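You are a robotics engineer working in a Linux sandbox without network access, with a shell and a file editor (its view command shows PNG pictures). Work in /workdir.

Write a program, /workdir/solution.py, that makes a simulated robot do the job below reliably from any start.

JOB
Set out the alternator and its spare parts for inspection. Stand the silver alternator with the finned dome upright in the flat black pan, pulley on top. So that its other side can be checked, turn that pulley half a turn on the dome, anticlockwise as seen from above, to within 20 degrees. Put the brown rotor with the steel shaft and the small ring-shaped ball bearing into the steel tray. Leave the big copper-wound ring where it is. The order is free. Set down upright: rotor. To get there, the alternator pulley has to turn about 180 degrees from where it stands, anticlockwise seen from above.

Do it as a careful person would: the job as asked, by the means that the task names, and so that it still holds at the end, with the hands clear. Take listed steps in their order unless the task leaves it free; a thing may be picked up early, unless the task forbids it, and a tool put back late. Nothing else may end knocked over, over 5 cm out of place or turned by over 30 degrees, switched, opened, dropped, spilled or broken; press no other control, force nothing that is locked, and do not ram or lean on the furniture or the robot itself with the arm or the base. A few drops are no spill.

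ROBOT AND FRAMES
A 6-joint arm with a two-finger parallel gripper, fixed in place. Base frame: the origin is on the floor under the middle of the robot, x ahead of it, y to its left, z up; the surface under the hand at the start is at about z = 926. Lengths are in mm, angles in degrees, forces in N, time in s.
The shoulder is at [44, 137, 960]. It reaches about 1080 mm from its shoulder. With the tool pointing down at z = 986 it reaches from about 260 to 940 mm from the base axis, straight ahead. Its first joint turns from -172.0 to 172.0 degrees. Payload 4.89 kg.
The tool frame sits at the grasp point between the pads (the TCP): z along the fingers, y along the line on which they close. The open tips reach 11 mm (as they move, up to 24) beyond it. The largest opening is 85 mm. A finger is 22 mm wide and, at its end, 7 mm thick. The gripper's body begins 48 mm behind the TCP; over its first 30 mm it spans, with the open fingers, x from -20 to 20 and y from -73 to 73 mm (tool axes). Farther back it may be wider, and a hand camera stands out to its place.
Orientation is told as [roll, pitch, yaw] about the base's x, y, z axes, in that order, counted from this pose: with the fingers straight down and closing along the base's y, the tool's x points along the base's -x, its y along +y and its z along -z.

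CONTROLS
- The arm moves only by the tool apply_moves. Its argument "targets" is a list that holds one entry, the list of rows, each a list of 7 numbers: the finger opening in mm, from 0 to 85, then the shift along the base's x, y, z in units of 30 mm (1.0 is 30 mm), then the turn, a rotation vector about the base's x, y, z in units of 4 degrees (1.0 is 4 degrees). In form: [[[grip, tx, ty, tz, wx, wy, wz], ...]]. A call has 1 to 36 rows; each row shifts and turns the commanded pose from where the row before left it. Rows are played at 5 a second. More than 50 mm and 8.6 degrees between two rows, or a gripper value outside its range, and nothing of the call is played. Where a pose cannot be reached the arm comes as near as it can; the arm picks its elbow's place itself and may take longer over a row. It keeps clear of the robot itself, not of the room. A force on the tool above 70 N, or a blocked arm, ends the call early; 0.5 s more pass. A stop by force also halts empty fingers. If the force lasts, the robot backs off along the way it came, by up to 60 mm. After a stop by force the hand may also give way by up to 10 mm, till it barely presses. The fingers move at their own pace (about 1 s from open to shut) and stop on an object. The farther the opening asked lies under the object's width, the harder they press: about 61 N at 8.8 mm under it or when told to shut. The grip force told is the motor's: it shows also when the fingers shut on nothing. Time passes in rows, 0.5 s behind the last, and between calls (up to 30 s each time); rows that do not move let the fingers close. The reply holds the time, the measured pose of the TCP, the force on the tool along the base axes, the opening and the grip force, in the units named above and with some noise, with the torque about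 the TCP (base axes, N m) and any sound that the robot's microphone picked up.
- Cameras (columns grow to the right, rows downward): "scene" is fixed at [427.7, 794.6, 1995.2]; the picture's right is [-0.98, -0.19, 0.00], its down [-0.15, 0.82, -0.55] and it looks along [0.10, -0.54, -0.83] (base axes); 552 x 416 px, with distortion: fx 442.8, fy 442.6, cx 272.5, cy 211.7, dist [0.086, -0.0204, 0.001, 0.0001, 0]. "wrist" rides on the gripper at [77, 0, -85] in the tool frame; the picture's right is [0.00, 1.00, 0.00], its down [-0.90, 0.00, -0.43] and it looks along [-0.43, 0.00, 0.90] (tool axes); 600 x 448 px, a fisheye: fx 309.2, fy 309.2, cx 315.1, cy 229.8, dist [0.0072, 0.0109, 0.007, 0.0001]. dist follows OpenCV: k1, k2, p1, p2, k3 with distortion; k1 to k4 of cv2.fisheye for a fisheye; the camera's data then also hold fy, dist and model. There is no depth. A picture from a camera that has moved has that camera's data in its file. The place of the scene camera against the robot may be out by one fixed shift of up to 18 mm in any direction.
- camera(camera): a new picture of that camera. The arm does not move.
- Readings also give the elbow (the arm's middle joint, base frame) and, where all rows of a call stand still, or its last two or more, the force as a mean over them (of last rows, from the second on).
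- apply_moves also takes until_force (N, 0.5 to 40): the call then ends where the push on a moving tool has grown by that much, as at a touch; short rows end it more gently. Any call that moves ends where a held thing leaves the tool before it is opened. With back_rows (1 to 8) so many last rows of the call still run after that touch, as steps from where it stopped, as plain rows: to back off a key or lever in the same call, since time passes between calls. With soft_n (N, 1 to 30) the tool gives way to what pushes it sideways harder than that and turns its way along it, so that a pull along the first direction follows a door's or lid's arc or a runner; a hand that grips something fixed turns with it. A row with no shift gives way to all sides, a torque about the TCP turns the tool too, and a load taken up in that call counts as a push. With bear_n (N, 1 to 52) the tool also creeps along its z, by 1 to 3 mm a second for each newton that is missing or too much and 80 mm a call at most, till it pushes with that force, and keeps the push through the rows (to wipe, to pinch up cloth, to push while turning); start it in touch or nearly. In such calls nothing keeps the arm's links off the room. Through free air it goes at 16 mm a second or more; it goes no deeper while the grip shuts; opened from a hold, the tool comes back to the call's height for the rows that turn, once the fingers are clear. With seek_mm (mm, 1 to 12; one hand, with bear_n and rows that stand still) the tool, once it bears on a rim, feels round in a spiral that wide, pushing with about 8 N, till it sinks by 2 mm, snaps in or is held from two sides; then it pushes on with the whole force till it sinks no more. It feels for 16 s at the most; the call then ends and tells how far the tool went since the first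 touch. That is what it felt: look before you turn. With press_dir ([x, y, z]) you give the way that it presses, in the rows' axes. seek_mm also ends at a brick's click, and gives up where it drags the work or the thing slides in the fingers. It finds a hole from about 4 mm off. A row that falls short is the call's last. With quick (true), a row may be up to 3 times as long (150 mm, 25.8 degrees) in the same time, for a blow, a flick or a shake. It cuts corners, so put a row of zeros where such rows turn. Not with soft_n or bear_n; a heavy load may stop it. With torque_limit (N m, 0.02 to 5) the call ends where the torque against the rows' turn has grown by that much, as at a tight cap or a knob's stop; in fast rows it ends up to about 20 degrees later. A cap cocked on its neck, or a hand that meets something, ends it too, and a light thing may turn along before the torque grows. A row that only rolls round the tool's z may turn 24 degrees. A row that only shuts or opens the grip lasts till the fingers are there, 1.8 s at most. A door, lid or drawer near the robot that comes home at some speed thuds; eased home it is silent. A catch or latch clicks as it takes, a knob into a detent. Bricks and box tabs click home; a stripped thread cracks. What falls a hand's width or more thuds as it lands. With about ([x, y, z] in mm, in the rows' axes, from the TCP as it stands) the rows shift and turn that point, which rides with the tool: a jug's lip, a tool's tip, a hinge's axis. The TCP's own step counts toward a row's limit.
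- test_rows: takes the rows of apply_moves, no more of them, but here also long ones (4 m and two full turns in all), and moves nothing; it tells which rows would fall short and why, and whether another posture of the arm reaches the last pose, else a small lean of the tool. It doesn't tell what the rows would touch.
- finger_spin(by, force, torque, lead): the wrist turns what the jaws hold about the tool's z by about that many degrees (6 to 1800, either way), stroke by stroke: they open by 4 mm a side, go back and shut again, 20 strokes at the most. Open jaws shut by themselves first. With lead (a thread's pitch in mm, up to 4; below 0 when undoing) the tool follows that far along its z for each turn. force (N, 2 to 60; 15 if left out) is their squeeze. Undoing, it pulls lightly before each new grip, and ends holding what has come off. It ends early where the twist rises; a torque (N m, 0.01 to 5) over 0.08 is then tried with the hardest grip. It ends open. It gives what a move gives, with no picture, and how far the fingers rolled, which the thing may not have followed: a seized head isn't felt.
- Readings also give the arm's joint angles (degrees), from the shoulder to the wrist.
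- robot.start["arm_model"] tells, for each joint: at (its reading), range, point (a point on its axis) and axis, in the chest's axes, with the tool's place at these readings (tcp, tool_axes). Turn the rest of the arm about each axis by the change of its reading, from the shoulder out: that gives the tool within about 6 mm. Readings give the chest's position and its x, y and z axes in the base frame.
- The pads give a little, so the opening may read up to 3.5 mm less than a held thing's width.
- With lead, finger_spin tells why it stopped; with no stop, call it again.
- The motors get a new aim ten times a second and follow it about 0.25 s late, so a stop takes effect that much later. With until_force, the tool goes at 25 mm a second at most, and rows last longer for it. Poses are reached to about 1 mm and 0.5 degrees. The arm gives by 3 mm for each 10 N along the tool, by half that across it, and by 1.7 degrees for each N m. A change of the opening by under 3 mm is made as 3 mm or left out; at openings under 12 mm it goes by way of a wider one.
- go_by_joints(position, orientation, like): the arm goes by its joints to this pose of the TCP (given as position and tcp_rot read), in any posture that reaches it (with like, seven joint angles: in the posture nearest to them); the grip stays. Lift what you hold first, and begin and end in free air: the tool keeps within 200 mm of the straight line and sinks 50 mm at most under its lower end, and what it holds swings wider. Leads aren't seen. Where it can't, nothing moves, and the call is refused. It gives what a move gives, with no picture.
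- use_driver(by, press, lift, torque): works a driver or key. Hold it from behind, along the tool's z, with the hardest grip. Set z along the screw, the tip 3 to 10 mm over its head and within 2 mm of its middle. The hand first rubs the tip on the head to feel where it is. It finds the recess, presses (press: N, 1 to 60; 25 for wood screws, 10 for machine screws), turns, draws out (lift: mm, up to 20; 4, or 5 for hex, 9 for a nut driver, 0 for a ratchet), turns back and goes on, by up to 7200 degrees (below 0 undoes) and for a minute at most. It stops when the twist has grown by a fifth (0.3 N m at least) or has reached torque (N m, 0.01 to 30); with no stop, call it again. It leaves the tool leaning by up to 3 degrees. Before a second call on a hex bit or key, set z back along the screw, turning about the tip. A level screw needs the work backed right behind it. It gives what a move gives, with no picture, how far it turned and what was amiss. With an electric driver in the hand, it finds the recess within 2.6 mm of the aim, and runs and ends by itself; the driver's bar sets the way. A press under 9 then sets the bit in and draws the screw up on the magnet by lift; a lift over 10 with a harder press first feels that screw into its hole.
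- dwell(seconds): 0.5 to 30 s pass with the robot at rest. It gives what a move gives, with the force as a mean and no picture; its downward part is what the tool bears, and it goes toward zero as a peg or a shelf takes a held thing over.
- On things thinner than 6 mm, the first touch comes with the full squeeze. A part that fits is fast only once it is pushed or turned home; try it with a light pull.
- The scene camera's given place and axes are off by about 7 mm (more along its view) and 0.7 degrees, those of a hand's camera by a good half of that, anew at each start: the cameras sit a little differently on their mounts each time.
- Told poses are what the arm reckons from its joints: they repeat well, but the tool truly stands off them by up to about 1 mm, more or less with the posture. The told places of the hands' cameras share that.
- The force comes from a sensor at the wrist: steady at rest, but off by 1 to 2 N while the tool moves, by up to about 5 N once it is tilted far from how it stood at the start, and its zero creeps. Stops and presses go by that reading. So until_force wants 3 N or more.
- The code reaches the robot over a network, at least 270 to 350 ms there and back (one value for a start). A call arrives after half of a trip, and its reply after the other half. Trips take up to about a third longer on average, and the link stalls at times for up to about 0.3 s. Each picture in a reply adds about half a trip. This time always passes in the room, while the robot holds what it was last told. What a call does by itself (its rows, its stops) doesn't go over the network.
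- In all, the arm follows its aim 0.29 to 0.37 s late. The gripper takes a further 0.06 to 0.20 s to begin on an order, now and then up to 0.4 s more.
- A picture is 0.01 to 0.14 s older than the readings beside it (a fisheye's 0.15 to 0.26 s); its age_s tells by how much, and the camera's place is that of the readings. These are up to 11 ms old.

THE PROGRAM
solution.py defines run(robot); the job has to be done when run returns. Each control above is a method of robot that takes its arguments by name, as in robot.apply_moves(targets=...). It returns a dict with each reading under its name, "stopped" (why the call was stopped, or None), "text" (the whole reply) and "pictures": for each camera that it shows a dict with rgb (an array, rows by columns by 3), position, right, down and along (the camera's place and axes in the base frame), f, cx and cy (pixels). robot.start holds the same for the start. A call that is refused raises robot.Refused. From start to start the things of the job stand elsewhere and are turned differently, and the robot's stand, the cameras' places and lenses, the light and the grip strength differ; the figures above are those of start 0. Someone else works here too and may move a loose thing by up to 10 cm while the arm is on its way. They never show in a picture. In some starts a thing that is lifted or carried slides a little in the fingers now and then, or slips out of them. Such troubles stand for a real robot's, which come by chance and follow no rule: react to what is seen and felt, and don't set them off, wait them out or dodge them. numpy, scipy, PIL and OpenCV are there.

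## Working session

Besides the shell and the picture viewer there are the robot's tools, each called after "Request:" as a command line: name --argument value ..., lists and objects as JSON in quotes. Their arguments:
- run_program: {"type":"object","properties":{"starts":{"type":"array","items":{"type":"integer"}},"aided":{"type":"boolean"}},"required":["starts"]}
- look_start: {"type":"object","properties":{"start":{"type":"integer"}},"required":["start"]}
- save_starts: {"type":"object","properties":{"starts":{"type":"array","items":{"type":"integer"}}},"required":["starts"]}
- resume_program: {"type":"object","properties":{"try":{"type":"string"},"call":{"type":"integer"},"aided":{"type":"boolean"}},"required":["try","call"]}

Start 0 reads:
clock: 0.0
position: [439.5, 178.1, 1250.6]
tcp_rot: [0.0, -0.1, -0.1]
contact_force: [0.0, 0.0, 0.0]
wrist_torque: [0.0, 0.0, 0.0]
width: 85.1
gripper_force: 0.0
joint angles: [6.5, -10.6, 0.0, 83.5, 73.0, 90.0, 6.6]
elbow: [-18.0, -2.0, 1378.0]
chest position: [0.0, 0.0, 959.9]
chest axes: [[1.0, -0.0001, 0.0], [0.0001, 1.0, 0.0], [0.0, 0.0, 1.0]]
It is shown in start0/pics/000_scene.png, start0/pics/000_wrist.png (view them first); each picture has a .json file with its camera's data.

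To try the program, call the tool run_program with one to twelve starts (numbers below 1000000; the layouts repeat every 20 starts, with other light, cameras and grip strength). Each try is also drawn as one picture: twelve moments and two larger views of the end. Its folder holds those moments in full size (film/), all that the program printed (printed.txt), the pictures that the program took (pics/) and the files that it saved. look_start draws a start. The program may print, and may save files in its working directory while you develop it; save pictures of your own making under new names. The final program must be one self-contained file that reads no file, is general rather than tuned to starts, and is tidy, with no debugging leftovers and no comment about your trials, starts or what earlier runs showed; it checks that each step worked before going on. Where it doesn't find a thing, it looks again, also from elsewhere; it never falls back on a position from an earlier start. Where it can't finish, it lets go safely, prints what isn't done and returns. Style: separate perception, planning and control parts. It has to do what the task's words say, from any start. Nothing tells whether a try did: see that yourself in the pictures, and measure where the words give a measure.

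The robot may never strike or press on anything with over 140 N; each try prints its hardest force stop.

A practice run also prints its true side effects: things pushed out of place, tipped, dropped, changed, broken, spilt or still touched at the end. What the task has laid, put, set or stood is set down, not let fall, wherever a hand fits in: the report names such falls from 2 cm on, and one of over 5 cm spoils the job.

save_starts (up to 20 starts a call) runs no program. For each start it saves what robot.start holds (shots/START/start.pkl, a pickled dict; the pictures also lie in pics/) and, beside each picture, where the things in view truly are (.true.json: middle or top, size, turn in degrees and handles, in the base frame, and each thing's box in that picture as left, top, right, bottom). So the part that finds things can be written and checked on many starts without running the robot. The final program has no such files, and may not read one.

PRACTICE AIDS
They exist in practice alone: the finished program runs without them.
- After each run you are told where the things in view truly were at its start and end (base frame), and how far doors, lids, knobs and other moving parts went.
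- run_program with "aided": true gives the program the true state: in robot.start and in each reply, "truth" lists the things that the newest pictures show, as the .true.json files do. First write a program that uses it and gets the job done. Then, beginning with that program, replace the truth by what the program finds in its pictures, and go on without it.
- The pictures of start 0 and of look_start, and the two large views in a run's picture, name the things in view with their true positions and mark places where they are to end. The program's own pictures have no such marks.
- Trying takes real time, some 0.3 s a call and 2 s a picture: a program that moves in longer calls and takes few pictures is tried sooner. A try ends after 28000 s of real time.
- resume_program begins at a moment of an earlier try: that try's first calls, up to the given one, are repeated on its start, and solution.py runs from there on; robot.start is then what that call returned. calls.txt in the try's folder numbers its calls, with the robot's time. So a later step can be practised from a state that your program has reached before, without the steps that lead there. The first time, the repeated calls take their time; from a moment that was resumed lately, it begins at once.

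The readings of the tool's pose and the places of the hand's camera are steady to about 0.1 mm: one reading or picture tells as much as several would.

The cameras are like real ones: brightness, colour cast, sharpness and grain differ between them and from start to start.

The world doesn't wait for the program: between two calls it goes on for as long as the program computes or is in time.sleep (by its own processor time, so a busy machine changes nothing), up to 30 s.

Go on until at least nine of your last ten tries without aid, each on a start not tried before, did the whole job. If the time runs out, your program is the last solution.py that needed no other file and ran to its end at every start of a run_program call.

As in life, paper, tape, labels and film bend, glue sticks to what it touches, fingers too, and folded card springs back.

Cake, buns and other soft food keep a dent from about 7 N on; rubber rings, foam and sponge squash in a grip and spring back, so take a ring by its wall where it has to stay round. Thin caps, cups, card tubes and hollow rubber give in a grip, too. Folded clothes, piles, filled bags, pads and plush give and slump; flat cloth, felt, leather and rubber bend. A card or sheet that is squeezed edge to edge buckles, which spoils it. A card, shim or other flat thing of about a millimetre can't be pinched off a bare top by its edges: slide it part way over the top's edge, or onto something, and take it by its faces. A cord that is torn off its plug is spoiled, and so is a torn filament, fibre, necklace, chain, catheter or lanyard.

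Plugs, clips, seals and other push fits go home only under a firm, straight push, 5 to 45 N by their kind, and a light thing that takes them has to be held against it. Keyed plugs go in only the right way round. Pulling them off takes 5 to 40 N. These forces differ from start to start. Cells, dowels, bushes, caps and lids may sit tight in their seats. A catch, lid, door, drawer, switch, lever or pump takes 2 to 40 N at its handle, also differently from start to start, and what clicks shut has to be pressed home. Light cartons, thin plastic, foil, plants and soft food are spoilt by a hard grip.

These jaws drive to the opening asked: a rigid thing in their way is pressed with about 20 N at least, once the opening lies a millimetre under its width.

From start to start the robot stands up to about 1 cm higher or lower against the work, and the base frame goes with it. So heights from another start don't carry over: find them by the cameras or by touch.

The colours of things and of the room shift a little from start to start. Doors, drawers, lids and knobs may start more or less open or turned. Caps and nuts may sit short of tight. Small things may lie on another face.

```bash
cd /workdir; ls -laR . | head -50; cat start0/pics/*.json; nproc; free -g; python3 -c "import cv2, numpy, scipy; print(cv2.__version__, numpy.__version__, scipy.__version__)"; pip list 2>/dev/null
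```

```text
.:
total 16
drwxr-xr-x  4 agent agent 4096 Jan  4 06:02 .
drwxr-xr-x 22 root  root  4096 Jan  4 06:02 ..
drwxr-xr-x  2 agent agent 4096 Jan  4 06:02 pics
drwxr-xr-x  3 agent agent 4096 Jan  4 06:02 start0

./pics:
total 8
drwxr-xr-x 2 agent agent 4096 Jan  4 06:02 .
drwxr-xr-x 4 agent agent 4096 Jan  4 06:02 ..

./start0:
total 12
drwxr-xr-x 3 agent agent 4096 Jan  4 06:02 .
drwxr-xr-x 4 agent agent 4096 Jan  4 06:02 ..
drwxr-xr-x 2 agent agent 4096 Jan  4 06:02 pics

./start0/pics:
total 692
drwxr-xr-x 2 agent agent   4096 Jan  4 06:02 .
drwxr-xr-x 3 agent agent   4096 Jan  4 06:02 ..
-rw-r--r-- 1 agent agent    270 Jan  1  1970 000_scene.json
-rw-r--r-- 1 agent agent 302562 Jan  1  1970 000_scene.png
-rw-r--r-- 1 agent agent    269 Jan  1  1970 000_wrist.json
-rw-r--r-- 1 agent agent 388855 Jan  1  1970 000_wrist.png
{"position": [427.7, 794.6, 1995.2], "right": [-0.9825, -0.1861, 0.0], "down": [-0.155, 0.8184, -0.5533], "along": [0.103, -0.5437, -0.833], "f": 442.8, "cx": 272.5, "cy": 211.7, "fy": 442.6, "dist": [0.086, -0.0204, 0.001, 0.0001, 0], "model": "radial", "age_s": 0.026}{"position": [364.1, 177.2, 1334.6], "right": [0.0005, 1.0, -0.0004], "down": [0.9028, -0.0004, 0.4302], "along": [0.4302, -0.0006, -0.9028], "f": 309.2, "cx": 315.1, "cy": 229.8, "fy": 309.2, "dist": [0.0072, 0.0109, 0.007, 0.0001], "model": "fisheye", "age_s": 0.199}2
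               total        used        free      shared  buff/cache   available
Mem:               3           0           3           0           0           3
Swap:              0           0           0
4.12.0 2.3.5 1.16.1
```

View /workdir/start0/pics/000_scene.png

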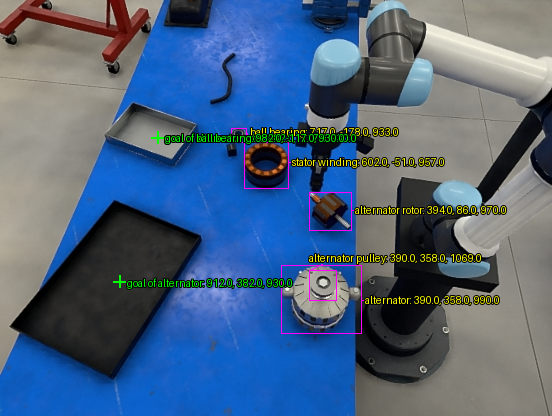

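View /workdir/start0/pics/000_wrist.png

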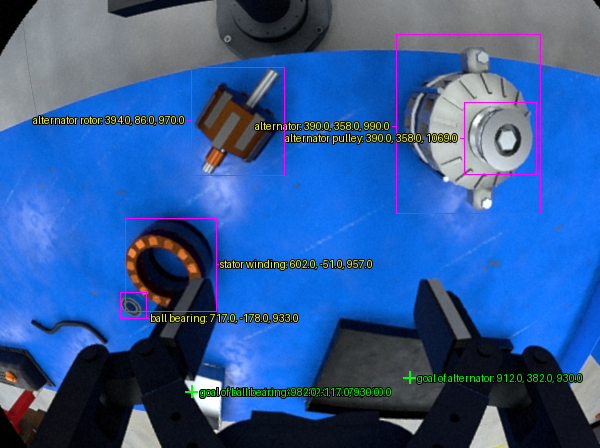

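Request:
save_starts --starts '[0,1,2,3,4,5,6,7,8,9,10,11,12,13,14,15,16,17,18,19]'

```text
shots/0: start.pkl, pics/000_scene.true.json, pics/000_wrist.true.json
shots/1: start.pkl, pics/000_scene.true.json, pics/000_wrist.true.json
shots/2: start.pkl, pics/000_scene.true.json, pics/000_wrist.true.json
shots/3: start.pkl, pics/000_scene.true.json, pics/000_wrist.true.json
shots/4: start.pkl, pics/000_scene.true.json, pics/000_wrist.true.json
shots/5: start.pkl, pics/000_scene.true.json, pics/000_wrist.true.json
shots/6: start.pkl, pics/000_scene.true.json, pics/000_wrist.true.json
shots/7: start.pkl, pics/000_scene.true.json, pics/000_wrist.true.json
shots/8: start.pkl, pics/000_scene.true.json, pics/000_wrist.true.json
shots/9: start.pkl, pics/000_scene.true.json, pics/000_wrist.true.json
shots/10: start.pkl, pics/000_scene.true.json, pics/000_wrist.true.json
shots/11: start.pkl, pics/000_scene.true.json, pics/000_wrist.true.json
shots/12: start.pkl, pics/000_scene.true.json, pics/000_wrist.true.json
shots/13: start.pkl, pics/000_scene.true.json, pics/000_wrist.true.json
shots/14: start.pkl, pics/000_scene.true.json, pics/000_wrist.true.json
shots/15: start.pkl, pics/000_scene.true.json, pics/000_wrist.true.json
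shots/16: start.pkl, pics/000_scene.true.json, pics/000_wrist.true.json
shots/17: start.pkl, pics/000_scene.true.json, pics/000_wrist.true.json
shots/18: start.pkl, pics/000_scene.true.json, pics/000_wrist.true.json
shots/19: start.pkl, pics/000_scene.true.json, pics/000_wrist.true.json
```

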